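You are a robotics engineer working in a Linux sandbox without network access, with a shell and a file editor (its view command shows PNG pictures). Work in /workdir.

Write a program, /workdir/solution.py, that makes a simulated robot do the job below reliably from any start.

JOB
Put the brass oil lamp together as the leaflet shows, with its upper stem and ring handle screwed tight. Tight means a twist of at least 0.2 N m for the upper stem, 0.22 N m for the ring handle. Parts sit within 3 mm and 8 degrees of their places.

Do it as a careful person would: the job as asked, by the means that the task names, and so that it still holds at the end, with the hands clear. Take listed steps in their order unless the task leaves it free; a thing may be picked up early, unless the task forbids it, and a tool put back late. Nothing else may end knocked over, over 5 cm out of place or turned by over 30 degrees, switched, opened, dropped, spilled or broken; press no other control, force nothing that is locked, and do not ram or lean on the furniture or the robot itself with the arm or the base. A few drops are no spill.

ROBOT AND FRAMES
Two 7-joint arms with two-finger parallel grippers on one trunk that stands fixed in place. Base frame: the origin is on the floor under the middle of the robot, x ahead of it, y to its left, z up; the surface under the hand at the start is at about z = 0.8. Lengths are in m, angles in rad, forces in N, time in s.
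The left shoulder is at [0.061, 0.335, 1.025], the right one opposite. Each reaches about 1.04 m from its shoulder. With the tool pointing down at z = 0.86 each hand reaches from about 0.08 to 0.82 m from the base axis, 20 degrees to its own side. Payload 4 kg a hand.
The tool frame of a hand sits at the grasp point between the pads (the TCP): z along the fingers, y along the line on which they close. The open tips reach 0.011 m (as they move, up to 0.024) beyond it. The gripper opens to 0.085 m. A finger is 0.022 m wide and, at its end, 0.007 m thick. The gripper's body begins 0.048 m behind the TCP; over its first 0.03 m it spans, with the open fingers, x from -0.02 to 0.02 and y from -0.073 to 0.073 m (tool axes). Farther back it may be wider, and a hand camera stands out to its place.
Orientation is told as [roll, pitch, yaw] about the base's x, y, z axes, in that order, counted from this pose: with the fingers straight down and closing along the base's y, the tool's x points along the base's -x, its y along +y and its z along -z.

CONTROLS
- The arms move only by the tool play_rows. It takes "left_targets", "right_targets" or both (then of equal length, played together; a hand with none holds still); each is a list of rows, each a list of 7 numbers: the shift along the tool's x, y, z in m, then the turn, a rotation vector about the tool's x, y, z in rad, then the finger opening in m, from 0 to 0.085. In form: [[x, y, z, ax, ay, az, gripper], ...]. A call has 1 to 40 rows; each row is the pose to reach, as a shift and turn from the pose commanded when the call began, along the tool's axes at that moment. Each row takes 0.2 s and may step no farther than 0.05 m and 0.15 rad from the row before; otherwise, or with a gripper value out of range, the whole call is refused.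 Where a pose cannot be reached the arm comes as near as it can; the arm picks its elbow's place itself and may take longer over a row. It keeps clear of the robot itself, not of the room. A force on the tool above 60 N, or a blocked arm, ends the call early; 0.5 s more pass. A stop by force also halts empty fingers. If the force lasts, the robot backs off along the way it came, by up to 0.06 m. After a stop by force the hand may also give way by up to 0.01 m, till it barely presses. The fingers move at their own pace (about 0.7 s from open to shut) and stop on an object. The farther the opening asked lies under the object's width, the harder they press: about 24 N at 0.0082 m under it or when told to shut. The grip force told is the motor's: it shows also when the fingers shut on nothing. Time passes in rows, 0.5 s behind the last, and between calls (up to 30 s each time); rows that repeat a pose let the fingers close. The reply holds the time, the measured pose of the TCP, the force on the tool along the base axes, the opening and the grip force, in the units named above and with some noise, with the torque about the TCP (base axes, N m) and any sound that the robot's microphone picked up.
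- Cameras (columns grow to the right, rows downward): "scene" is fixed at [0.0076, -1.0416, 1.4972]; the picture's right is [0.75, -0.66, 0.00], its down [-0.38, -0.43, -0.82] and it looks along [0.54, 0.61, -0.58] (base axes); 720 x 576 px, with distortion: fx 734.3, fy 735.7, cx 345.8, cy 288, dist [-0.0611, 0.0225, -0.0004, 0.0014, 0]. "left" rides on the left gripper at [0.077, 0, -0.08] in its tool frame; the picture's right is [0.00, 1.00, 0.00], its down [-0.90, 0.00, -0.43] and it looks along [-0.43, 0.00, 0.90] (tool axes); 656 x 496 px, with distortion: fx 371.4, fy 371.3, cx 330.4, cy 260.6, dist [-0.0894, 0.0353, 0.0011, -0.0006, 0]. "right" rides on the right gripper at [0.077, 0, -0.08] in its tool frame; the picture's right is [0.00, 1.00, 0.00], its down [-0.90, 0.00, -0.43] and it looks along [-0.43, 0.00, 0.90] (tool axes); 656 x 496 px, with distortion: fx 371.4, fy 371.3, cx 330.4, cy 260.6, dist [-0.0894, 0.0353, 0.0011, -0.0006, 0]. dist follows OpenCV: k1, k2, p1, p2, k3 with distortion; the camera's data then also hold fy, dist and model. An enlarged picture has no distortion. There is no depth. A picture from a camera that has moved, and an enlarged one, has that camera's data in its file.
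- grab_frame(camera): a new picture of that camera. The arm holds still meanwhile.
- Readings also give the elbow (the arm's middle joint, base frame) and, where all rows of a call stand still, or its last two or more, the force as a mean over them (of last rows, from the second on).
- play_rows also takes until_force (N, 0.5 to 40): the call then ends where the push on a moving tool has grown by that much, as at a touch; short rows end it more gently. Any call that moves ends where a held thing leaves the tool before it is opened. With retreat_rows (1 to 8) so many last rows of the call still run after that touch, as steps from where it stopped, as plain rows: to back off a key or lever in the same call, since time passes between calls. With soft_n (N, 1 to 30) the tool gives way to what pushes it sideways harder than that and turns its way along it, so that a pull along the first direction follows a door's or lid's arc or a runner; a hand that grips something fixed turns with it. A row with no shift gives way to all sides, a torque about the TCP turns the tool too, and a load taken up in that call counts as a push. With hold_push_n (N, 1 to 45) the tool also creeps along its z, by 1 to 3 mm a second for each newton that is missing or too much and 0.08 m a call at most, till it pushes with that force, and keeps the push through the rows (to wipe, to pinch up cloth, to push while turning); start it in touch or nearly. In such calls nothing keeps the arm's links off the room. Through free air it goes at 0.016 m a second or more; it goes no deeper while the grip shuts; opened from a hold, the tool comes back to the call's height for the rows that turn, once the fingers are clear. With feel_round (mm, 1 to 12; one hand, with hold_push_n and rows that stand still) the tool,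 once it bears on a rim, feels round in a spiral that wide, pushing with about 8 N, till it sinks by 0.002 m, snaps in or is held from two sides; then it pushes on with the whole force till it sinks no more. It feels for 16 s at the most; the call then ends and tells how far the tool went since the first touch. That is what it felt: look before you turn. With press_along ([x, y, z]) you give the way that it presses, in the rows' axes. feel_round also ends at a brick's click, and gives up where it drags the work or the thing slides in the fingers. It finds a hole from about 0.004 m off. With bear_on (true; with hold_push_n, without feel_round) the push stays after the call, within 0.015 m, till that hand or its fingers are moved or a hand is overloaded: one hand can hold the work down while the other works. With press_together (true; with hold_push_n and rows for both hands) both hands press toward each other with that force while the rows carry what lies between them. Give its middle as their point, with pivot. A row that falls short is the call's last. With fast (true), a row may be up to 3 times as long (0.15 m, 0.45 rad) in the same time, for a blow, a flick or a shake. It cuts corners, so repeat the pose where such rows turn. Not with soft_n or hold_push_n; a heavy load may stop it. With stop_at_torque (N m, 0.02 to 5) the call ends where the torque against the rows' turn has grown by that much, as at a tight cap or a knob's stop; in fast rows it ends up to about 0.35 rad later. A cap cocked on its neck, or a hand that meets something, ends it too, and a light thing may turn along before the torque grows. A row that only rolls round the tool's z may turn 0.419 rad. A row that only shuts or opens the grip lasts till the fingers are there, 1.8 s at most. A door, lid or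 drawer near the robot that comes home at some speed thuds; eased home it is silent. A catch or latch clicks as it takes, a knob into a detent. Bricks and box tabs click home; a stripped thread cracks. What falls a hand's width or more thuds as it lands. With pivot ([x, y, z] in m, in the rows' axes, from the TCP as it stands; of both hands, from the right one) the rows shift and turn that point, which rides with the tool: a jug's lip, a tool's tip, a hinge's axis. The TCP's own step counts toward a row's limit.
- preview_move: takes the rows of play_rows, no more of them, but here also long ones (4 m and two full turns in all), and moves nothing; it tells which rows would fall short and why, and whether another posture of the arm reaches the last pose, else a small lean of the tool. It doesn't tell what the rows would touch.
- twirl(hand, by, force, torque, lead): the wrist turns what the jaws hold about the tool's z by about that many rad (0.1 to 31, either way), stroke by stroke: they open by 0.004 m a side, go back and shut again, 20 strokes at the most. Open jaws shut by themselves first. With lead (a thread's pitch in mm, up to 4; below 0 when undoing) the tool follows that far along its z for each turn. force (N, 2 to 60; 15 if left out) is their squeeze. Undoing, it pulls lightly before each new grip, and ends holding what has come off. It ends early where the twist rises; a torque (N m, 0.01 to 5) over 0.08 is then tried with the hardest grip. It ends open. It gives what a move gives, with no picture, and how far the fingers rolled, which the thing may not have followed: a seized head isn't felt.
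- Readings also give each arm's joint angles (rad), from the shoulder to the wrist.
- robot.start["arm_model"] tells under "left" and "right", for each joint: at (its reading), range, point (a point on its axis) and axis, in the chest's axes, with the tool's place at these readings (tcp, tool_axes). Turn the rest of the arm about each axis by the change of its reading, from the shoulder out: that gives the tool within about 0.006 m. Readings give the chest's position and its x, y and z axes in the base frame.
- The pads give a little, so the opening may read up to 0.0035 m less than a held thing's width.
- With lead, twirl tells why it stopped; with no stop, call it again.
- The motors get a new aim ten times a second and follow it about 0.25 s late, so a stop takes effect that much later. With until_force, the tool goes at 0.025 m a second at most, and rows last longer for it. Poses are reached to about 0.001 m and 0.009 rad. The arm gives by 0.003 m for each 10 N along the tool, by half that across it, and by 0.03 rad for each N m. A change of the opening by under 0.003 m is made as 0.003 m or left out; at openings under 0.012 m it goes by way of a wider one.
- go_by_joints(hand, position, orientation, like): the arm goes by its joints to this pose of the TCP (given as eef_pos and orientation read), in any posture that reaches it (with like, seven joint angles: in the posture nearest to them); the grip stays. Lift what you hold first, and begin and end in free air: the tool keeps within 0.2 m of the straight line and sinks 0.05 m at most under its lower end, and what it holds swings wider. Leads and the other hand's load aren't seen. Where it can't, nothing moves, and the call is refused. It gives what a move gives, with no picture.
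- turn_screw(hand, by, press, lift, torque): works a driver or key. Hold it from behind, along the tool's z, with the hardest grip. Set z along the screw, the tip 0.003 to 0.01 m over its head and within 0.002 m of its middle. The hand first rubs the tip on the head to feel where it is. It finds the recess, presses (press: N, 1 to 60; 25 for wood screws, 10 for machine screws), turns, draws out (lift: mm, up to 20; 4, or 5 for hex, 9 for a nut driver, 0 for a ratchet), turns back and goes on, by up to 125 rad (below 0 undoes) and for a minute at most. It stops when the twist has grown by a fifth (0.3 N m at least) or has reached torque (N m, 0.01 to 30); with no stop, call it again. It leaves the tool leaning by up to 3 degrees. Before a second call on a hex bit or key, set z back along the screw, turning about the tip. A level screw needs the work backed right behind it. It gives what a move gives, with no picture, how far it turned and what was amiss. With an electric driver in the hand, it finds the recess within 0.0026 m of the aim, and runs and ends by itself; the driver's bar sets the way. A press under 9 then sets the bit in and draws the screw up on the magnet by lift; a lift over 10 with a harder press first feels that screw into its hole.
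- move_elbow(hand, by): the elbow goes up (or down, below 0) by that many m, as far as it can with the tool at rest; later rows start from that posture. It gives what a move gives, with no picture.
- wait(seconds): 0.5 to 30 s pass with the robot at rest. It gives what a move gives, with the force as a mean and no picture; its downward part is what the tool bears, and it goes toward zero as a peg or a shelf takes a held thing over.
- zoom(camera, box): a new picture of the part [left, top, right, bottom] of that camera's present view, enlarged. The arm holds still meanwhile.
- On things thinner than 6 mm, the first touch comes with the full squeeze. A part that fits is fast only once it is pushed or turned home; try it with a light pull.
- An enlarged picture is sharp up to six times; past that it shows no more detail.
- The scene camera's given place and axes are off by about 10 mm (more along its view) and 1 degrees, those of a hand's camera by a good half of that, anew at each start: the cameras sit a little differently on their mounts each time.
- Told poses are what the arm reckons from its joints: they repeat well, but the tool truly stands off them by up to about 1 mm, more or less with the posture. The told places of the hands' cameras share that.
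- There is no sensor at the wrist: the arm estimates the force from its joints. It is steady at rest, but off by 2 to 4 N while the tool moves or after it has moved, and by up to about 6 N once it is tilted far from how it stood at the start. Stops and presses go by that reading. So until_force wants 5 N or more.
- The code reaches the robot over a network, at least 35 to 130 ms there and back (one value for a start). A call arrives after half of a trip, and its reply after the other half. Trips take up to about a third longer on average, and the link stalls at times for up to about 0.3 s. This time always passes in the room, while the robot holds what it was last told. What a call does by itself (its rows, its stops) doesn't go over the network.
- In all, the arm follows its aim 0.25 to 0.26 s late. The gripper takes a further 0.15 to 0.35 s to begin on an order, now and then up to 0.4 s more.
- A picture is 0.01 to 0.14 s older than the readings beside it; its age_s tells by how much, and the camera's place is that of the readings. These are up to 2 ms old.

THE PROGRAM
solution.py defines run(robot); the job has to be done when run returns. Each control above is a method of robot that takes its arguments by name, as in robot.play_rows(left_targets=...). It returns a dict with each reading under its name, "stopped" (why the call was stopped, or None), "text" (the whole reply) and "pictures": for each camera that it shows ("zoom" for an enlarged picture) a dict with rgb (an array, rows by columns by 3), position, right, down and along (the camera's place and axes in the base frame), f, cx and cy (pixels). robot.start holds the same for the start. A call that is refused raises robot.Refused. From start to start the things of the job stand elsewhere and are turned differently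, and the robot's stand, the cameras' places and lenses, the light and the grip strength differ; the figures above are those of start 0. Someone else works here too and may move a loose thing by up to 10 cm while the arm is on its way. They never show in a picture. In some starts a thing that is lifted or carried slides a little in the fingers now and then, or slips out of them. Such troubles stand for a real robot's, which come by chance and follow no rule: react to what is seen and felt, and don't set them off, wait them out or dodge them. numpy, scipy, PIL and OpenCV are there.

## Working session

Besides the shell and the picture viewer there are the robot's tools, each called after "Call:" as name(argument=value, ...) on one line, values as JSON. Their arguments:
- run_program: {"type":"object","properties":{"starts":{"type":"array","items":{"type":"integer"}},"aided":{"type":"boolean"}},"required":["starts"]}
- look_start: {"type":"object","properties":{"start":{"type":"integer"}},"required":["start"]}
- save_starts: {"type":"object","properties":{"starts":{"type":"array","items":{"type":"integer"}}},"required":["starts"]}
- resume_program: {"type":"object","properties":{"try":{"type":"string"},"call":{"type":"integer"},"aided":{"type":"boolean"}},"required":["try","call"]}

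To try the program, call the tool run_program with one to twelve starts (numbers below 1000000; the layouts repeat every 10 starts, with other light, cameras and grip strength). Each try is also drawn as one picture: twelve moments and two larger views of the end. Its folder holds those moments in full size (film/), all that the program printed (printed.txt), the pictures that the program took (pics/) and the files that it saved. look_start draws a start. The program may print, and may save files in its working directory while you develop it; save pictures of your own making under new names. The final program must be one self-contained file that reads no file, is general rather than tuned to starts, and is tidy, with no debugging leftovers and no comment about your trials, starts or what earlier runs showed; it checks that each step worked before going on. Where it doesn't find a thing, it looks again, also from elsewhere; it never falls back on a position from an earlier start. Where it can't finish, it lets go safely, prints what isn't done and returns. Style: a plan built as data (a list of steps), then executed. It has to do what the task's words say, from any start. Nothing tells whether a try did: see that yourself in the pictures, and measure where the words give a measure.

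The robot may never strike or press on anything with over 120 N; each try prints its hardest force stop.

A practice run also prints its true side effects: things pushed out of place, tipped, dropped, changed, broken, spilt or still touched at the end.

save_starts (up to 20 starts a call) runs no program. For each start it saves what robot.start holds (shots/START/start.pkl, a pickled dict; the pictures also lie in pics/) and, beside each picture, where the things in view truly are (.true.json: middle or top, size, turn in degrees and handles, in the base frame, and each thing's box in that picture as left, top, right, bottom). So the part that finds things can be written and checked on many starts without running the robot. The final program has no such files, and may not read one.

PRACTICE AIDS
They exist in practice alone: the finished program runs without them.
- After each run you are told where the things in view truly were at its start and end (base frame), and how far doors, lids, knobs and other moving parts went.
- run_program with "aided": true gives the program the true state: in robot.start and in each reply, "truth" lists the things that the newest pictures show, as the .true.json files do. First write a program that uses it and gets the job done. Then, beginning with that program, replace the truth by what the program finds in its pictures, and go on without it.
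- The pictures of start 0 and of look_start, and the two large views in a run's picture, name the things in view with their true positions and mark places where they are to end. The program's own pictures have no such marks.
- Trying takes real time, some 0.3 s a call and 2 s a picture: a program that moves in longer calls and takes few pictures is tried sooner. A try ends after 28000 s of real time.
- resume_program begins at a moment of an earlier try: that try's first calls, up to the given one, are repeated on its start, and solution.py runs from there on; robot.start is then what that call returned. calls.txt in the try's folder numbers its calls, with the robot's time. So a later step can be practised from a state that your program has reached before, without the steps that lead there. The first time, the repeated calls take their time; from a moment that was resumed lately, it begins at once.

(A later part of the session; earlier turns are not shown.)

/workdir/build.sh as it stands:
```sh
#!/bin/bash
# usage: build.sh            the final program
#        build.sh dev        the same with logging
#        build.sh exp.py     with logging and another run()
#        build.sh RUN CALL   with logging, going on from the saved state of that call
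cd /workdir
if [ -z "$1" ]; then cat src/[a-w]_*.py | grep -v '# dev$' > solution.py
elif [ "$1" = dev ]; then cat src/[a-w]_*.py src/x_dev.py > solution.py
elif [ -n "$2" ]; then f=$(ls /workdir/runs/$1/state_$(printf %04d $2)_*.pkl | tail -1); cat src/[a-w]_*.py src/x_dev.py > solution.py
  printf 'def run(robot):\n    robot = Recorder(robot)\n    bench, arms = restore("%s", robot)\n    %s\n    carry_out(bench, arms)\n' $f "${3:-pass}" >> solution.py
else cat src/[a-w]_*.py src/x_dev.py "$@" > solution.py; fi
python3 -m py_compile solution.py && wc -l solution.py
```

```bash
cd /workdir && grep -E "^#" runs/070_start51/log.txt | cut -c1-220 | head -70; grep -n "preview" -A2 runs/070_start51/log.txt | cut -c1-500
```

```text
# 489 cpu1 STEP screw the upper stem
# 489 cpu2 screw left 0.55 [ 0.48  0.95 -0.68  0.45  0.56  1.82  0.02] brace 0.93
# 489 cpu3 screw right 0.33 [ 0.38  0.78 -0.39  0.75  0.27  1.65 -0.12] brace 1.09
# 497 cpu3 pick upper stem right [0.75 0.84] [232. 211.] [ 0.69 -0.11 -0.28] 0.00
# 504 cpu3 left 5.94 6.90
# 507 cpu3 wring 6.90 1.00 False 6.90 twist -0.04 [582.96 -34.96] 4.16 wound 1.10 25.50 31.3
# 508 cpu3 TRUE foot -76 z886 font -30 z920 holder -92 z946 holder -151 z946 holder 72 z946 holder -121 z946 lid 127 z950 bar -93 z822 stem -106 z1002 handle -39 z822
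# 508 cpu4 steady (1.09 [-0.18 -0.95 -0.26] -0.97 0.04)
# 513 cpu4 pick oil font left [0.57] [496.] [-0.26 -0.33 -0.18] 0.61
# 516 cpu4 braced 17.70 31.5 [-1.   1.7  0.7]
# 521 cpu4 wring 1.93 0.25 False 1.94 twist 0.06 [582.96 -34.96] 3.66 wound 1.41 25.50 18.5
# 522 cpu4 TRUE foot -76 z886 font -28 z920 holder -89 z946 holder -148 z946 holder 74 z946 holder -119 z946 lid 127 z950 bar -93 z822 stem 143 z1001 handle -39 z822
# 527 cpu4 wring 3.14 0.25 False 3.14 twist -0.14 [582.96 -34.81] 3.16 wound 1.91 25.50 18.2
# 528 cpu5 TRUE foot -76 z886 font -28 z920 holder -89 z946 holder -148 z946 holder 74 z946 holder -119 z946 lid 127 z950 bar -93 z822 stem -37 z1001 handle -39 z822
# 533 cpu5 wring 3.14 0.25 False 3.14 twist 0.03 [582.96 -35.01] 2.46 wound 2.41 25.50 17.5
# 534 cpu5 TRUE foot -76 z886 font -28 z920 holder -89 z946 holder -148 z946 holder 75 z946 holder -119 z946 lid 127 z950 bar -93 z822 stem 143 z1000 handle -39 z822
# 539 cpu5 wring 3.14 0.25 False 3.15 twist 0.11 [583.11 -34.86] 1.26 wound 2.91 25.50 17.5
# 540 cpu5 TRUE foot -76 z886 font -28 z920 holder -89 z946 holder -148 z946 holder 75 z946 holder -119 z946 lid 127 z950 bar -93 z822 stem -37 z999 handle -39 z822
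# 545 cpu5 wring 3.14 0.25 False 3.15 twist 0.11 [583.01 -34.91] 0.16 wound 3.41 25.50 17.6
# 546 cpu5 TRUE foot -76 z886 font -28 z920 holder -89 z946 holder -148 z946 holder 75 z946 holder -119 z946 lid 127 z950 bar -93 z822 stem 143 z999 handle -39 z822
# 551 cpu5 wring 3.14 0.25 True 0.64 twist -0.03 [583.01 -34.91] 0.76 wound 3.51 25.50 18.5
# 552 cpu5 TRUE foot -76 z886 font -28 z920 holder -89 z946 holder -148 z946 holder 75 z946 holder -119 z946 lid 127 z950 bar -93 z822 stem 106 z999 handle -39 z822
# 555 cpu5 wring 2.73 0.25 False 2.73 twist -0.01 [583.11 -34.96] 0.46 wound 3.94 25.50 18.2
# 556 cpu5 TRUE foot -76 z886 font -28 z920 holder -89 z946 holder -148 z946 holder 75 z946 holder -119 z946 lid 127 z950 bar -93 z822 stem -50 z998 handle -39 z822
# 561 cpu5 wring 2.95 0.25 False 2.95 twist 0.09 [582.86 -35.31] 0.36 wound 4.41 26.70 17.5
# 562 cpu5 TRUE foot -76 z886 font -28 z920 holder -89 z946 holder -148 z946 holder 75 z946 holder -119 z946 lid 127 z950 bar -93 z822 stem -99 z998 handle -39 z822
# 565 cpu5 wring 0.60 0.25 True 0.27 twist -0.04 [582.86 -35.31] -0.04 wound 4.46 25.20 30.8
# 566 cpu5 TRUE foot -76 z886 font -28 z920 holder -89 z946 holder -148 z946 holder 75 z946 holder -119 z946 lid 128 z950 bar -93 z822 stem -99 z998 handle -39 z822
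# 571 cpu5 wring 0.60 0.42 True 0.08 twist -0.07 [582.86 -35.31] 0.16 wound 4.47 25.20 30.8
# 572 cpu5 TRUE foot -76 z886 font -28 z920 holder -89 z946 holder -148 z946 holder 74 z946 holder -119 z946 lid 127 z950 bar -93 z822 stem -103 z998 handle -39 z822
# 577 cpu5 slid [-0.22 -0.5  -0.  ]
# 577 cpu5 check lamp foot [ nan 0.97] [  0. 190.] [-0.35 -0.02 -0.01] [-0.  0. -0.]
# 577 cpu5 check oil font [0.57 0.49] [484. 397.] [0.61 0.13 0.06] [0.   0.   2.36]
# 577 cpu5 check wick holder [0.53 0.56] [68. 87.] [ 0.21  0.27 -0.12] [ 0.19 -0.43 -2.23]
# 577 cpu5 check wick holder [ nan 0.67] [ 0. 44.] [-0.36 -0.03 -0.08] [ 0.16  0.02 -2.36]
# 577 cpu5 check wick holder [0.64 0.65] [66. 89.] [ 0.26 -1.21 -0.07] [-0.25 -0.04 -2.23]
# 577 cpu5 check wick holder [0.55 0.55] [62. 86.] [ 0.13 -0.69  0.25] [ 0.48 -0.26 -2.31]
# 577 cpu5 check upper stem [0.81 0.69] [201. 238.] [ 0.32 -0.13 -0.55] [-0.19  0.19 -0.39]
# 577 cpu5 DONE
19:504 preview_move r n18 [  0.     0.     0.     0.     0.   395.37  44.  ] 
20-# 504 cpu3 left 5.94 6.90
21-505 t850 play_rows r n1 [0. 0. 0. 0. 0. 0. 0.]  -> [583.3 -35.4 998. ] F [-0.7 -1.5 -1.7] M [ 0.04 -0.1  -0.07] gap 26.7/30 
```

```bash
cd /workdir && cp -r src tmp/src_backup_070 && ./build.sh dev
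```

```text
2940 solution.py
```

Call:
run_program(starts=[100,101,102,103,104,105,106,107,108,109])

```text
start 100: the program ran to its end; ended at 1251 s after 723 calls; force stops 0; side effects: none; picture: runs/071_start100/film.png
truly, at the start (base frame, m): lamp foot middle [0.65, -0.06, 0.886], turned -90.0 degrees; baluster middle [0.509, 0.169, 0.833], turned -5.0 degrees; drip pan middle [0.675, 0.24, 0.822], turned -90.0 degrees; brass bead middle [0.478, 0.046, 0.814], turned -65.0 degrees; oil font middle [0.66, 0.11, 0.834], turned -45.0 degrees; wick holder middle [0.52, 0.27, 0.822], turned -90.0 degrees; wick holder middle [0.52, 0.22, 0.822], turned -90.0 degrees; wick holder middle [0.57, 0.27, 0.822], turned -90.0 degrees; wick holder middle [0.57, 0.22, 0.822], turned -90.0 degrees; font lid middle [0.535, -0.095, 0.81], turned -62.0 degrees; shade bar middle [0.53, -0.261, 0.822], turned 30.0 degrees; fluted collar middle [0.646, -0.362, 0.82], turned 92.0 degrees; lamp shade middle [0.7, -0.22, 0.85], turned 0.0 degrees; lamp shade middle [0.7, -0.295, 0.85], turned 0.0 degrees; ring handle middle [0.565, -0.351, 0.822], turned -12.0 degrees; oil lamp lower board middle [0.615, 0.17, 0.807], turned -90.0 degrees
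truly, at the end (base frame, m): lamp foot middle [0.561, -0.088, 0.886], turned -81.0 degrees; baluster middle [0.561, -0.088, 0.847], turned -9.0 degrees; drip pan middle [0.561, -0.088, 0.874], turned -80.0 degrees; brass bead middle [0.562, -0.089, 0.891], turned 21.0 degrees; oil font middle [0.562, -0.089, 0.92], turned -29.0 degrees; wick holder middle [0.612, -0.117, 0.946], turned -80.0 degrees; wick holder middle [0.534, -0.139, 0.946], turned -16.0 degrees; wick holder middle [0.512, -0.061, 0.946], turned -78.0 degrees; wick holder middle [0.59, -0.038, 0.946], turned -45.0 degrees; font lid middle [0.562, -0.088, 0.95], turned -23.0 degrees; shade bar middle [0.562, -0.088, 1.008], turned -30.0 degrees; fluted collar middle [0.561, -0.089, 1.02], turned 96.0 degrees; lamp shade middle [0.511, -0.06, 1.039], turned -29.0 degrees; lamp shade middle [0.612, -0.117, 1.039], turned -27.0 degrees; upper stem middle [0.561, -0.088, 0.998], turned -89.0 degrees; ring handle middle [0.561, -0.088, 1.053], turned 170.0 degrees
The lamp is together.

start 101: the program ran to its end; ended at 1525 s after 833 calls; force stops 0; side effects: none; picture: runs/071_start101/film.png
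truly, at the start (base frame, m): lamp foot middle [0.7, -0.01, 0.886], turned -90.0 degrees; baluster middle [0.585, 0.2, 0.833], turned -90.0 degrees; drip pan middle [0.68, 0.355, 0.821], turned -96.0 degrees; brass bead middle [0.562, 0.123, 0.823], turned -165.0 degrees; oil font middle [0.71, 0.16, 0.834], turned -45.0 degrees; wick holder middle [0.57, 0.32, 0.822], turned -90.0 degrees; wick holder middle [0.57, 0.27, 0.822], turned -90.0 degrees; wick holder middle [0.556, 0.382, 0.808], turned 177.0 degrees; wick holder middle [0.62, 0.27, 0.822], turned -90.0 degrees; font lid middle [0.605, -0.135, 0.824], turned 150.0 degrees; shade bar middle [0.666, -0.207, 0.822], turned -93.0 degrees; fluted collar middle [0.659, -0.338, 0.82], turned -157.0 degrees; lamp shade middle [0.752, -0.181, 0.85], turned -3.0 degrees; lamp shade middle [0.748, -0.256, 0.85], turned -3.0 degrees; upper stem middle [0.567, -0.24, 0.826], turned 90.0 degrees; ring handle middle [0.711, -0.265, 0.822], turned -39.0 degrees
truly, at the end (base frame, m): lamp foot middle [0.574, -0.034, 0.886], turned -64.0 degrees; baluster middle [0.573, -0.033, 0.847], turned -94.0 degrees; drip pan middle [0.573, -0.034, 0.874], turned -146.0 degrees; brass bead middle [0.574, -0.034, 0.891], turned -80.0 degrees; oil font middle [0.574, -0.034, 0.92], turned -106.0 degrees; wick holder middle [0.518, -0.018, 0.946], turned -122.0 degrees; wick holder middle [0.557, -0.089, 0.946], turned -97.0 degrees; wick holder middle [0.59, 0.021, 0.946], turned 73.0 degrees; wick holder middle [0.63, -0.05, 0.946], turned -95.0 degrees; font lid middle [0.574, -0.034, 0.95], turned 129.0 degrees; shade bar middle [0.573, -0.034, 1.008], turned 163.0 degrees; fluted collar middle [0.574, -0.034, 1.02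], turned -81.0 degrees; lamp shade middle [0.517, -0.016, 1.039], turned -17.0 degrees; lamp shade middle [0.629, -0.051, 1.039], turned -17.0 degrees; upper stem middle [0.574, -0.034, 0.998], turned -105.0 degrees; ring handle middle [0.574, -0.034, 1.053], turned -52.0 degrees
Setback (mount the ring handle): the ring handle slipped out of the fingers
The lamp is together.

start 102: the program ran to its end; ended at 1424 s after 796 calls; force stops 0; side effects: none; picture: runs/071_start102/film.png
truly, at the start (base frame, m): lamp foot middle [0.712, -0.027, 0.886], turned -88.0 degrees; baluster middle [0.546, 0.218, 0.833], turned -37.0 degrees; drip pan middle [0.724, 0.28, 0.822], turned -91.0 degrees; brass bead middle [0.541, 0.101, 0.823], turned -112.0 degrees; oil font middle [0.708, 0.15, 0.834], turned -46.0 degrees; wick holder middle [0.547, 0.374, 0.808], turned -177.0 degrees; wick holder middle [0.569, 0.261, 0.822], turned -91.0 degrees; wick holder middle [0.619, 0.311, 0.822], turned -91.0 degrees; wick holder middle [0.619, 0.261, 0.822], turned -91.0 degrees; font lid middle [0.643, -0.223, 0.824], turned 75.0 degrees; shade bar middle [0.605, -0.043, 0.808], turned 65.0 degrees; fluted collar middle [0.705, -0.304, 0.82], turned -6.0 degrees; lamp shade middle [0.75, -0.17, 0.85], turned 0.0 degrees; lamp shade middle [0.75, -0.245, 0.85], turned 0.0 degrees; upper stem middle [0.836, -0.203, 0.812], turned -169.0 degrees; ring handle middle [0.692, -0.16, 0.822], turned -4.0 degrees
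truly, at the end (base frame, m): lamp foot middle [0.594, -0.04, 0.886], turned -78.0 degrees; baluster middle [0.594, -0.04, 0.847], turned -29.0 degrees; drip pan middle [0.595, -0.04, 0.874], turned 113.0 degrees; brass bead middle [0.594, -0.04, 0.891], turned -160.0 degrees; oil font middle [0.594, -0.04, 0.92], turned -44.0 degrees; wick holder middle [0.634, 0.001, 0.946], turned -39.0 degrees; wick holder middle [0.554, -0.082, 0.946], turned -68.0 degrees; wick holder middle [0.636, -0.081, 0.946], turned -77.0 degrees; wick holder middle [0.552, 0.0, 0.946], turned -153.0 degrees; font lid middle [0.594, -0.04, 0.95], turned 84.0 degrees; shade bar middle [0.595, -0.04, 1.008], turned 135.0 degrees; fluted collar middle [0.595, -0.04, 1.02], turned 10.0 degrees; lamp shade middle [0.554, 0.001, 1.039], turned -45.0 degrees; lamp shade middle [0.636, -0.081, 1.039], turned -45.0 degrees; upper stem middle [0.594, -0.04, 0.998], turned -56.0 degrees; ring handle middle [0.594, -0.04, 1.053], turned 156.0 degrees
The lamp is together.

start 103: the program ran to its end; ended at 4225 s after 2105 calls; force stops 0; side effects: velon ring is still touched; picture: runs/071_start103/film.png
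truly, at the start (base frame, m): lamp foot middle [0.674, -0.021, 0.886], turned -91.0 degrees; baluster middle [0.516, 0.234, 0.833], turned -18.0 degrees; drip pan middle [0.669, 0.339, 0.822], turned 178.0 degrees; brass bead middle [0.535, 0.135, 0.823], turned -90.0 degrees; oil font middle [0.666, 0.174, 0.834], turned 91.0 degrees; wick holder middle [0.52, 0.32, 0.822], turned -90.0 degrees; wick holder middle [0.539, 0.081, 0.818], turned -64.0 degrees; wick holder middle [0.55, 0.359, 0.818], turned 25.0 degrees; wick holder middle [0.482, 0.176, 0.818], turned 76.0 degrees; font lid middle [0.525, -0.146, 0.824], turned -67.0 degrees; shade bar middle [0.615, -0.2, 0.822], turned -90.0 degrees; fluted collar middle [0.621, -0.394, 0.806], turned 36.0 degrees; lamp shade middle [0.7, -0.17, 0.85], turned 0.0 degrees; lamp shade middle [0.7, -0.245, 0.85], turned 0.0 degrees; upper stem middle [0.736, -0.348, 0.828], turned -33.0 degrees; ring handle middle [0.559, -0.344, 0.821], turned 13.0 degrees
truly, at the end (base frame, m): lamp foot middle [0.547, 0.05, 0.895], turned -46.0 degrees; baluster middle [0.547, 0.057, 0.856], turned -4.0 degrees; drip pan middle [0.548, 0.052, 0.883], turned 111.0 degrees; brass bead middle [0.548, 0.05, 0.9], turned -52.0 degrees; oil font middle [0.547, 0.045, 0.928], turned 80.0 degrees; wick holder middle [0.49, 0.05, 0.955], turned -123.0 degrees; wick holder middle [0.654, -0.067, 0.808], turned -29.0 degrees; wick holder middle [0.219, -0.049, 0.054], turned -118.0 degrees; wick holder middle [0.57, 0.14, 0.822], turned -60.0 degrees; font lid middle [0.548, 0.04, 0.958], turned -66.0 degrees; shade bar middle [0.548, 0.031, 1.015], turned -65.0 degrees; fluted collar middle [0.548, 0.029, 1.027], turned 122.0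 degrees; lamp shade middle [0.7, -0.17, 0.85], turned 0.0 degrees; lamp shade middle [0.7, -0.245, 0.85], turned 0.0 degrees; upper stem middle [0.547, 0.033, 1.005], turned -126.0 degrees; oil lamp upper board middle [0.615, -0.235, 0.813], turned -90.0 degrees
truly, parts that move: wednesday lid of the morning pill box turns from 0 (shut) to 110 (open) degrees: -0 at the start, -0 to -0 on the way, -0 at the end; monday lid of the morning pill box turns from 0 (shut) to 110 (open) degrees: -0 at the start, -0 to -0 on the way, -0 at the end; tuesday lid of the morning pill box turns from 0 (shut) to 110 (open) degrees: -0 at the start, -0 to -0 on the way, -0 at the end; bread grater crank turns from 0 (shut) to 360 (open) degrees: 0 at the start, 0 to 0 on the way, 0 at the end; tomato mill crank turns from 0 (shut) to 360 (open) degrees: 0 at the start, 0 to 0 on the way, 0 at the end
Setback (mount the wick holder): the wick holder slipped out of the fingers
Setback (mount the upper stem): the upper stem slipped out of the fingers
Setback (mount the upper stem): the upper stem slipped out of the fingers
Setback (mount the upper stem): the fingers met something on the way to the upper stem
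Setback (mount the upper stem): the upper stem slipped out of the fingers
Setback (mount the fluted collar): the fingers missed the fluted collar
Setback (mount the ring handle): the ring handle slipped out of the fingers
Setback (mount the ring handle): the ring handle slipped out of the fingers
Setback (mount the ring handle): not in its seat: wick holder, wick holder, wick holder, wick holder, shade bar, ring handle
Setback (mount the wick holder): the fingers met something on the way to the wick holder
Setback (mount the wick holder): the fingers met something on the way to the wick holder
Setback (mount the wick holder): not in its seat: oil font
Setback (mount the oil font): there is no free way for the arm
Setback (mount the oil font): there is no free way for the arm
Setback (mount the oil font): there is no free way for the arm
Setback (mount the oil font): there is no free way for the arm
Setback (mount the oil font): there is no free way for the arm
Setback (mount the oil font): not in its seat: oil font
Setback (mount the oil font): the oil font is not to be seen
Gave up: the oil font is not to be seen. Not done: mount the oil font; mount the wick holder; mount the wick holder; mount the wick holder; mount the wick holder; mount the shade bar; mount the ring handle; screw the ring handle; mount the lamp shade; mount the lamp shade; finish.

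start 104: the program ran to its end; ended at 1357 s after 784 calls; force stops 0; side effects: none; picture: runs/071_start104/film.png
truly, at the start (base frame, m): lamp foot middle [0.699, -0.064, 0.886], turned -92.0 degrees; baluster middle [0.544, 0.227, 0.833], turned -55.0 degrees; drip pan middle [0.725, 0.24, 0.822], turned -90.0 degrees; brass bead middle [0.554, 0.136, 0.823], turned -3.0 degrees; oil font middle [0.71, 0.11, 0.834], turned -45.0 degrees; wick holder middle [0.57, 0.27, 0.822], turned -90.0 degrees; wick holder middle [0.564, 0.31, 0.818], turned -158.0 degrees; wick holder middle [0.62, 0.27, 0.822], turned -90.0 degrees; wick holder middle [0.62, 0.22, 0.822], turned -90.0 degrees; font lid middle [0.585, -0.205, 0.824], turned -90.0 degrees; shade bar middle [0.659, -0.288, 0.822], turned -178.0 degrees; fluted collar middle [0.578, -0.378, 0.82], turned -52.0 degrees; lamp shade middle [0.75, -0.22, 0.85], turned 0.0 degrees; lamp shade middle [0.75, -0.295, 0.85], turned 0.0 degrees; upper stem middle [0.785, -0.186, 0.826], turned -169.0 degrees; ring handle middle [0.639, -0.388, 0.822], turned -136.0 degrees
truly, at the end (base frame, m): lamp foot middle [0.607, -0.089, 0.886], turned -75.0 degrees; baluster middle [0.607, -0.089, 0.847], turned 158.0 degrees; drip pan middle [0.607, -0.09, 0.874], turned 162.0 degrees; brass bead middle [0.607, -0.089, 0.891], turned 5.0 degrees; oil font middle [0.607, -0.09, 0.92], turned -29.0 degrees; wick holder middle [0.658, -0.118, 0.946], turned -98.0 degrees; wick holder middle [0.635, -0.039, 0.946], turned 49.0 degrees; wick holder middle [0.579, -0.141, 0.946], turned -125.0 degrees; wick holder middle [0.556, -0.062, 0.946], turned -116.0 degrees; font lid middle [0.607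, -0.089, 0.95], turned 143.0 degrees; shade bar middle [0.607, -0.089, 1.008], turned 151.0 degrees; fluted collar middle [0.607, -0.089, 1.02], turned -95.0 degrees; lamp shade middle [0.556, -0.06, 1.039], turned -29.0 degrees; lamp shade middle [0.658, -0.117, 1.039], turned -28.0 degrees; upper stem middle [0.607, -0.089, 0.998], turned -154.0 degrees; ring handle middle [0.607, -0.089, 1.053], turned -173.0 degrees
Setback (mount the font lid): the font lid slipped out of the fingers
Setback (mount the lamp shade): the lamp shade has slid in the fingers
The lamp is together.

start 105: the program ran to its end; ended at 1493 s after 830 calls; force stops 0; side effects: none; picture: runs/071_start105/film.png
truly, at the start (base frame, m): lamp foot middle [0.645, 0.08, 0.886], turned -89.0 degrees; baluster middle [0.497, 0.307, 0.833], turned -112.0 degrees; drip pan middle [0.675, 0.39, 0.822], turned -90.0 degrees; brass bead middle [0.493, 0.247, 0.823], turned 118.0 degrees; oil font middle [0.66, 0.26, 0.834], turned -45.0 degrees; wick holder middle [0.52, 0.42, 0.822], turned -90.0 degrees; wick holder middle [0.52, 0.37, 0.822], turned -90.0 degrees; wick holder middle [0.503, 0.46, 0.818], turned -167.0 degrees; wick holder middle [0.57, 0.37, 0.822], turned -90.0 degrees; font lid middle [0.652, -0.049, 0.824], turned -100.0 degrees; shade bar middle [0.6, -0.169, 0.822], turned 81.0 degrees; fluted collar middle [0.562, -0.04, 0.82], turned -2.0 degrees; lamp shade middle [0.7, -0.07, 0.85], turned 0.0 degrees; lamp shade middle [0.7, -0.145, 0.85], turned 0.0 degrees; upper stem middle [0.501, -0.211, 0.826], turned -66.0 degrees; ring handle middle [0.545, -0.21, 0.842], turned -90.0 degrees
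truly, at the end (base frame, m): lamp foot middle [0.561, 0.095, 0.886], turned -102.0 degrees; baluster middle [0.561, 0.095, 0.847], turned 174.0 degrees; drip pan middle [0.562, 0.095, 0.874], turned 175.0 degrees; brass bead middle [0.562, 0.095, 0.891], turned 140.0 degrees; oil font middle [0.562, 0.094, 0.92], turned -106.0 degrees; wick holder middle [0.545, 0.038, 0.946], turned -76.0 degrees; wick holder middle [0.618, 0.078, 0.946], turned -98.0 degrees; wick holder middle [0.578, 0.15, 0.946], turned 86.0 degrees; wick holder middle [0.506, 0.111, 0.946], turned -105.0 degrees; font lid middle [0.562, 0.094, 0.95], turned -98.0 degrees; shade bar middle [0.562, 0.095, 1.008], turned 163.0 degrees; fluted collar middle [0.562, 0.095, 1.02], turned -51.0 degrees; lamp shade middle [0.618, 0.077, 1.039], turned -17.0 degrees; lamp shade middle [0.506, 0.112, 1.039], turned -17.0 degrees; upper stem middle [0.561, 0.095, 0.998], turned -157.0 degrees; ring handle middle [0.561, 0.095, 1.053], turned -162.0 degrees
Setback (mount the baluster): the baluster slipped out of the fingers
Setback (mount the oil font): the oil font has slid in the fingers
Setback (mount the shade bar): the shade bar has slid in the fingers
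The lamp is together.

start 106: the program ran to its end; ended at 1449 s after 792 calls; force stops 0; side effects: none; picture: runs/071_start106/film.png
truly, at the start (base frame, m): lamp foot middle [0.7, 0.04, 0.886], turned -90.0 degrees; baluster middle [0.585, 0.25, 0.833], turned -90.0 degrees; drip pan middle [0.725, 0.34, 0.822], turned -90.0 degrees; brass bead middle [0.558, 0.171, 0.823], turned -17.0 degrees; oil font middle [0.71, 0.21, 0.834], turned -45.0 degrees; wick holder middle [0.566, 0.43, 0.808], turned -1.0 degrees; wick holder middle [0.531, 0.264, 0.818], turned 39.0 degrees; wick holder middle [0.532, 0.325, 0.818], turned -82.0 degrees; wick holder middle [0.62, 0.32, 0.822], turned -90.0 degrees; font lid middle [0.585, -0.041, 0.818], turned 131.0 degrees; shade bar middle [0.703, -0.145, 0.822], turned 102.0 degrees; fluted collar middle [0.615, -0.123, 0.82], turned -20.0 degrees; lamp shade middle [0.75, -0.12, 0.85], turned 0.0 degrees; lamp shade middle [0.75, -0.195, 0.85], turned 0.0 degrees; upper stem middle [0.774, -0.291, 0.826], turned 78.0 degrees; ring handle middle [0.694, -0.277, 0.822], turned -94.0 degrees
truly, at the end (base frame, m): lamp foot middle [0.607, 0.07, 0.886], turned -108.0 degrees; baluster middle [0.607, 0.07, 0.847], turned -96.0 degrees; drip pan middle [0.608, 0.07, 0.874], turned -111.0 degrees; brass bead middle [0.608, 0.07, 0.891], turned 42.0 degrees; oil font middle [0.607, 0.07, 0.92], turned -106.0 degrees; wick holder middle [0.623, 0.126, 0.946], turned -122.0 degrees; wick holder middle [0.591, 0.014, 0.946], turned -24.0 degrees; wick holder middle [0.663, 0.054, 0.946], turned -118.0 degrees; wick holder middle [0.551, 0.087, 0.946], turned -107.0 degrees; font lid middle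 [0.607, 0.07, 0.95], turned 150.0 degrees; shade bar middle [0.607, 0.069, 1.008], turned 163.0 degrees; fluted collar middle [0.608, 0.07, 1.02], turned -51.0 degrees; lamp shade middle [0.552, 0.086, 1.039], turned -17.0 degrees; lamp shade middle [0.663, 0.052, 1.039], turned -17.0 degrees; upper stem middle [0.607, 0.07, 0.998], turned 171.0 degrees; ring handle middle [0.607, 0.07, 1.053], turned 28.0 degrees
Setback (mount the lamp shade): the lamp shade is not where it was
The lamp is together.

start 107: the program ran to its end; ended at 4922 s after 2545 calls; force stops 0; side effects: velon base on the floor; velon pan on the floor; velon font on the floor; velon wick2 on the floor; velon wick3 on the floor; velon lid on the floor; picture: runs/071_start107/film.png
truly, at the start (base frame, m): lamp foot middle [0.65, -0.017, 0.886], turned -88.0 degrees; baluster middle [0.566, 0.268, 0.833], turned -139.0 degrees; drip pan middle [0.728, 0.341, 0.822], turned -26.0 degrees; brass bead middle [0.542, 0.172, 0.823], turned -68.0 degrees; oil font middle [0.71, 0.16, 0.834], turned -45.0 degrees; wick holder middle [0.57, 0.32, 0.822], turned -90.0 degrees; wick holder middle [0.532, 0.354, 0.818], turned 102.0 degrees; wick holder middle [0.58, 0.082, 0.818], turned -76.0 degrees; font lid middle [0.688, -0.202, 0.824], turned -107.0 degrees; shade bar middle [0.678, -0.295, 0.822], turned -172.0 degrees; fluted collar middle [0.724, -0.123, 0.82], turned 168.0 degrees; lamp shade middle [0.756, -0.169, 0.85], turned 0.0 degrees; lamp shade middle [0.757, -0.244, 0.85], turned 0.0 degrees; upper stem middle [0.786, -0.379, 0.812], turned -79.0 degrees; ring handle middle [0.603, -0.367, 0.817], turned 57.0 degrees; oil lamp lower board middle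 [0.665, 0.22, 0.807], turned -90.0 degrees
truly, at the end (base frame, m): lamp foot middle [0.283, -0.22, 0.055], turned -162.0 degrees; baluster middle [0.258, -0.19, 0.06], turned -125.0 degrees; drip pan middle [0.275, -0.211, 0.056], turned -155.0 degrees; brass bead middle [0.286, -0.224, 0.055], turned 60.0 degrees; oil font middle [0.304, -0.246, 0.052], turned -147.0 degrees; wick holder middle [0.63, -0.067, 0.808], turned 155.0 degrees; wick holder middle [0.519, -0.276, 0.808], turned -150.0 degrees; wick holder middle [0.112, -0.267, 0.008], turned 54.0 degrees; font lid middle [0.323, -0.269, 0.049], turned -148.0 degrees; shade bar middle [0.359, -0.313, 0.041], turned -139.0 degrees; fluted collar middle [0.367, -0.323, 0.04], turned -143.0 degrees; lamp shade middle [0.415, -0.12, 0.002], turned 84.0 degrees; lamp shade middle [0.756, -0.246, 0.85], turned 1.0 degrees; upper stem middle [0.353, -0.306, 0.043], turned -138.0 degrees; oil lamp lower board middle [0.665, 0.22, 0.807], turned -90.0 degrees; oil lamp upper board middle [0.673, -0.237, 0.813], turned -89.0 degrees
Setback (stand the lamp foot): the right arm fell short
Setback (mount the baluster): the baluster has slid in the fingers
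Setback (mount the baluster): the baluster has slid in the fingers
Setback (mount the upper stem): the fingers met something on the way to the upper stem
Setback (mount the upper stem): the upper stem slipped out of the fingers
Setback (mount the lamp shade): not in its seat: wick holder, wick holder, wick holder, wick holder, shade bar
Setback (mount the lamp shade): the lamp shade slipped out of the fingers
Setback (mount the wick holder): not in its seat: oil font
Setback (mount the oil font): the oil font is not to be seen
Setback (mount the oil font): the oil font is not to be seen
Setback (mount the oil font): the oil font is not to be seen
Setback (mount the oil font): the oil font is not to be seen
Setback (mount the oil font): the oil font is not to be seen
Setback (mount the oil font): the oil font is not to be seen
Setback (mount the oil font): the oil font is not to be seen
Gave up: the oil font is not to be seen. Not done: mount the oil font; mount the wick holder; mount the wick holder; mount the wick holder; mount the wick holder; mount the shade bar; mount the lamp shade; mount the lamp shade; finish.

start 108: the program ran to its end; ended at 1418 s after 784 calls; force stops 0; side effects: none; picture: runs/071_start108/film.png
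truly, at the start (base frame, m): lamp foot middle [0.69, 0.073, 0.886], turned -91.0 degrees; baluster middle [0.584, 0.309, 0.833], turned 70.0 degrees; drip pan middle [0.717, 0.381, 0.822], turned -94.0 degrees; brass bead middle [0.532, 0.236, 0.823], turned -162.0 degrees; oil font middle [0.698, 0.228, 0.834], turned -3.0 degrees; wick holder middle [0.565, 0.421, 0.822], turned -94.0 degrees; wick holder middle [0.561, 0.371, 0.822], turned -94.0 degrees; wick holder middle [0.615, 0.418, 0.822], turned -94.0 degrees; wick holder middle [0.611, 0.368, 0.822], turned -94.0 degrees; font lid middle [0.609, -0.136, 0.824], turned 97.0 degrees; shade bar middle [0.58, -0.029, 0.822], turned 84.0 degrees; fluted collar middle [0.604, -0.269, 0.811], turned 127.0 degrees; lamp shade middle [0.75, -0.07, 0.85], turned 0.0 degrees; lamp shade middle [0.75, -0.145, 0.85], turned 0.0 degrees; upper stem middle [0.784, -0.226, 0.828], turned -33.0 degrees; ring handle middle [0.665, -0.228, 0.822], turned -77.0 degrees
truly, at the end (base frame, m): lamp foot middle [0.622, 0.119, 0.886], turned -97.0 degrees; baluster middle [0.622, 0.119, 0.847], turned 82.0 degrees; drip pan middle [0.622, 0.119, 0.874], turned 155.0 degrees; brass bead middle [0.622, 0.119, 0.891], turned -136.0 degrees; oil font middle [0.622, 0.119, 0.92], turned -16.0 degrees; wick holder middle [0.566, 0.136, 0.946], turned -93.0 degrees; wick holder middle [0.638, 0.174, 0.946], turned -106.0 degrees; wick holder middle [0.605, 0.063, 0.946], turned -76.0 degrees; wick holder middle [0.677, 0.103, 0.946], turned -80.0 degrees; font lid middle [0.622, 0.119, 0.95], turned 104.0 degrees; shade bar middle [0.622, 0.12, 1.008], turned 164.0 degrees; fluted collar middle [0.622, 0.12, 1.02], turned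 -100.0 degrees; lamp shade middle [0.676, 0.104, 1.039], turned -15.0 degrees; lamp shade middle [0.568, 0.135, 1.039], turned -16.0 degrees; upper stem middle [0.622, 0.119, 0.998], turned -100.0 degrees; ring handle middle [0.622, 0.119, 1.053], turned 174.0 degrees
Setback (mount the fluted collar): the fluted collar could not be brought into its seat
Setback (mount the fluted collar): the fluted collar is not where it was
The lamp is together.

start 109: the program ran to its end; ended at 2353 s after 1166 calls; force stops 0; side effects: none; picture: runs/071_start109/film.png
truly, at the start (base frame, m): lamp foot middle [0.686, 0.033, 0.886], turned -84.0 degrees; baluster middle [0.509, 0.254, 0.833], turned 113.0 degrees; drip pan middle [0.675, 0.34, 0.822], turned -90.0 degrees; brass bead middle [0.524, 0.19, 0.823], turned 115.0 degrees; oil font middle [0.66, 0.21, 0.834], turned -45.0 degrees; wick holder middle [0.482, 0.348, 0.818], turned -110.0 degrees; wick holder middle [0.52, 0.32, 0.822], turned -90.0 degrees; wick holder middle [0.57, 0.37, 0.822], turned -90.0 degrees; wick holder middle [0.57, 0.32, 0.822], turned -90.0 degrees; font lid middle [0.53, -0.075, 0.824], turned 36.0 degrees; shade bar middle [0.655, -0.146, 0.822], turned -94.0 degrees; fluted collar middle [0.588, -0.322, 0.81], turned 85.0 degrees; lamp shade middle [0.7, -0.12, 0.85], turned 0.0 degrees; lamp shade middle [0.7, -0.195, 0.85], turned 0.0 degrees; upper stem middle [0.776, -0.191, 0.812], turned -7.0 degrees; ring handle middle [0.646, -0.248, 0.822], turned 175.0 degrees
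truly, at the end (base frame, m): lamp foot middle [0.561, 0.07, 0.886], turned -89.0 degrees; baluster middle [0.561, 0.069, 0.847], turned 128.0 degrees; drip pan middle [0.562, 0.07, 0.874], turned -126.0 degrees; brass bead middle [0.561, 0.07, 0.891], turned 125.0 degrees; oil font middle [0.562, 0.07, 0.92], turned -76.0 degrees; wick holder middle [0.548, 0.126, 0.946], turned -139.0 degrees; wick holder middle [0.618, 0.084, 0.946], turned -101.0 degrees; wick holder middle [0.505, 0.056, 0.946], turned -90.0 degrees; wick holder middle [0.576, 0.014, 0.946], turned -77.0 degrees; font lid middle [0.561, 0.07, 0.95], turned 37.0 degrees; shade bar middle [0.561, 0.07, 1.008], turned -72.0 degrees; lamp shade middle [0.7, -0.12, 0.85], turned 0.0 degrees; lamp shade middle [0.7, -0.195, 0.85], turned 0.0 degrees; upper stem middle [0.561, 0.07, 0.998], turned -24.0 degrees; ring handle middle [0.646, -0.248, 0.822], turned 175.0 degrees; oil lamp lower board middle [0.615, 0.27, 0.807], turned -90.0 degrees
Setback (mount the fluted collar): the fluted collar slipped out of the fingers
Setback (mount the fluted collar): the fluted collar is not to be seen
Setback (mount the fluted collar): the fluted collar is not to be seen
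Setback (mount the fluted collar): the fluted collar is not to be seen
Setback (mount the fluted collar): the fluted collar is not to be seen
Setback (mount the fluted collar): the fluted collar is not to be seen
Setback (mount the fluted collar): the fluted collar is not to be seen
Gave up: the fluted collar is not to be seen. Not done: mount the fluted collar; mount the ring handle; screw the ring handle; mount the lamp shade; mount the lamp shade; finish.
```

```bash
cd /workdir; for s in 103 107 109; do echo == $s; grep -n SETBACK runs/071_start$s/log.txt | cut -c1-170; done; cat lg.sh raw.sh; ls runs/071_start103 | head -50
```

```text
== 103
466:# 343 cpu90 SETBACK mount the wick holder the wick holder slipped out of the fingers
630:# 461 cpu120 SETBACK mount the upper stem the upper stem slipped out of the fingers
713:# 532 cpu125 SETBACK mount the upper stem the upper stem slipped out of the fingers
786:# 594 cpu129 SETBACK mount the upper stem the fingers met something on the way to the upper stem
864:# 660 cpu134 SETBACK mount the upper stem the upper stem slipped out of the fingers
1160:# 875 cpu158 SETBACK mount the fluted collar the fingers missed the fluted collar
1334:# 1006 cpu177 SETBACK mount the ring handle the ring handle slipped out of the fingers
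1411:# 1074 cpu182 SETBACK mount the ring handle the ring handle slipped out of the fingers
1574:# 1194 cpu201 SETBACK mount the ring handle not in its seat: wick holder, wick holder, wick holder, wick holder, shade bar, ring handle
1773:# 1363 cpu226 SETBACK mount the wick holder the fingers met something on the way to the wick holder
1968:# 1527 cpu252 SETBACK mount the wick holder the fingers met something on the way to the wick holder
2214:# 1727 cpu296 SETBACK mount the wick holder not in its seat: oil font
2378:# 1861 cpu355 SETBACK mount the oil font there is no free way for the arm
2380:# 1861 cpu377 SETBACK mount the oil font there is no free way for the arm
2382:# 1861 cpu404 SETBACK mount the oil font there is no free way for the arm
2384:# 1861 cpu427 SETBACK mount the oil font there is no free way for the arm
2386:# 1861 cpu451 SETBACK mount the oil font there is no free way for the arm
2428:# 1888 cpu469 SETBACK mount the oil font not in its seat: oil font
2674:# 2095 cpu490 SETBACK mount the oil font the oil font is not to be seen
== 107
187:# 156 cpu30 SETBACK stand the lamp foot the right arm fell short
280:# 216 cpu38 SETBACK mount the baluster the baluster has slid in the fingers
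323:# 241 cpu40 SETBACK mount the baluster the baluster has slid in the fingers
709:# 488 cpu116 SETBACK mount the upper stem the fingers met something on the way to the upper stem
799:# 562 cpu126 SETBACK mount the upper stem the upper stem slipped out of the fingers
1356:# 941 cpu178 SETBACK mount the lamp shade not in its seat: wick holder, wick holder, wick holder, wick holder, shade bar
1465:# 1037 cpu186 SETBACK mount the lamp shade the lamp shade slipped out of the fingers
1718:# 1246 cpu218 SETBACK mount the wick holder not in its seat: oil font
1944:# 1435 cpu242 SETBACK mount the oil font the oil font is not to be seen
2166:# 1626 cpu262 SETBACK mount the oil font the oil font is not to be seen
2373:# 1800 cpu281 SETBACK mount the oil font the oil font is not to be seen
2608:# 1998 cpu296 SETBACK mount the oil font the oil font is not to be seen
2811:# 2168 cpu314 SETBACK mount the oil font the oil font is not to be seen
3019:# 2344 cpu332 SETBACK mount the oil font the oil font is not to be seen
3243:# 2532 cpu349 SETBACK mount the oil font the oil font is not to be seen
== 109
898:# 662 cpu134 SETBACK mount the fluted collar the fluted collar slipped out of the fingers
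1027:# 776 cpu151 SETBACK mount the fluted collar the fluted collar is not to be seen
1106:# 843 cpu161 SETBACK mount the fluted collar the fluted collar is not to be seen
1213:# 937 cpu175 SETBACK mount the fluted collar the fluted collar is not to be seen
1294:# 1007 cpu185 SETBACK mount the fluted collar the fluted collar is not to be seen
1395:# 1095 cpu197 SETBACK mount the fluted collar the fluted collar is not to be seen
1473:# 1162 cpu205 SETBACK mount the fluted collar the fluted collar is not to be seen
#!/bin/bash
# lg.sh RUN [pattern to drop]: the notes of a run
grep -E '^#|TEXT|^R' /workdir/runs/$1/log.txt | grep -v "rated\|check wick\|brassiness${2:+\|$2}" | sed 's/ cpu[0-9]*//; s/  */ /g' | cut -c1-${W:-190}
#!/bin/bash
# raw.sh RUN [first last]: the calls of a run, short
awk -v a=${2:-0} -v b=${3:-99999} '{n=($1=="#")?$2:(($1+0>0)?$1:n)} n>=a && n<=b' /workdir/runs/$1/log.txt | grep -v "zoom\|rated" | sed 's/play_rows //; s/  */ /g; s/stopped in row \([0-9]*\).*/STOP\1/; s/ cpu[0-9]*//; s/{.stop_at_torque.: /{/; s/-0\. /0. /g; s/\[ *0. 0. 0. 0. 0. 0. /[g/' | cut -c1-${W:-150}
calls.txt
film
film.png
log.txt
pics
printed.txt
solution.py
state_0147_survey.pkl
state_0164_s0.pkl
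state_0191_s1.pkl
state_0216_s2.pkl
state_0240_s3.pkl
state_0263_s4.pkl
state_0287_s5.pkl
state_0310_s6.pkl
state_0334_s7.pkl
state_0343_trouble.pkl
state_0425_s8.pkl
state_0451_s9.pkl
state_0461_trouble.pkl
state_0532_trouble.pkl
state_0594_trouble.pkl
state_0660_trouble.pkl
state_0767_s10.pkl
state_0840_s11.pkl
state_0866_s12.pkl
state_0875_trouble.pkl
state_0994_s13.pkl
state_1006_trouble.pkl
state_1074_trouble.pkl
state_1194_trouble.pkl
state_1363_trouble.pkl
state_1527_trouble.pkl
state_1727_trouble.pkl
state_1861_trouble.pkl
state_1888_trouble.pkl
state_2095_trouble.pkl
views.pkl
```

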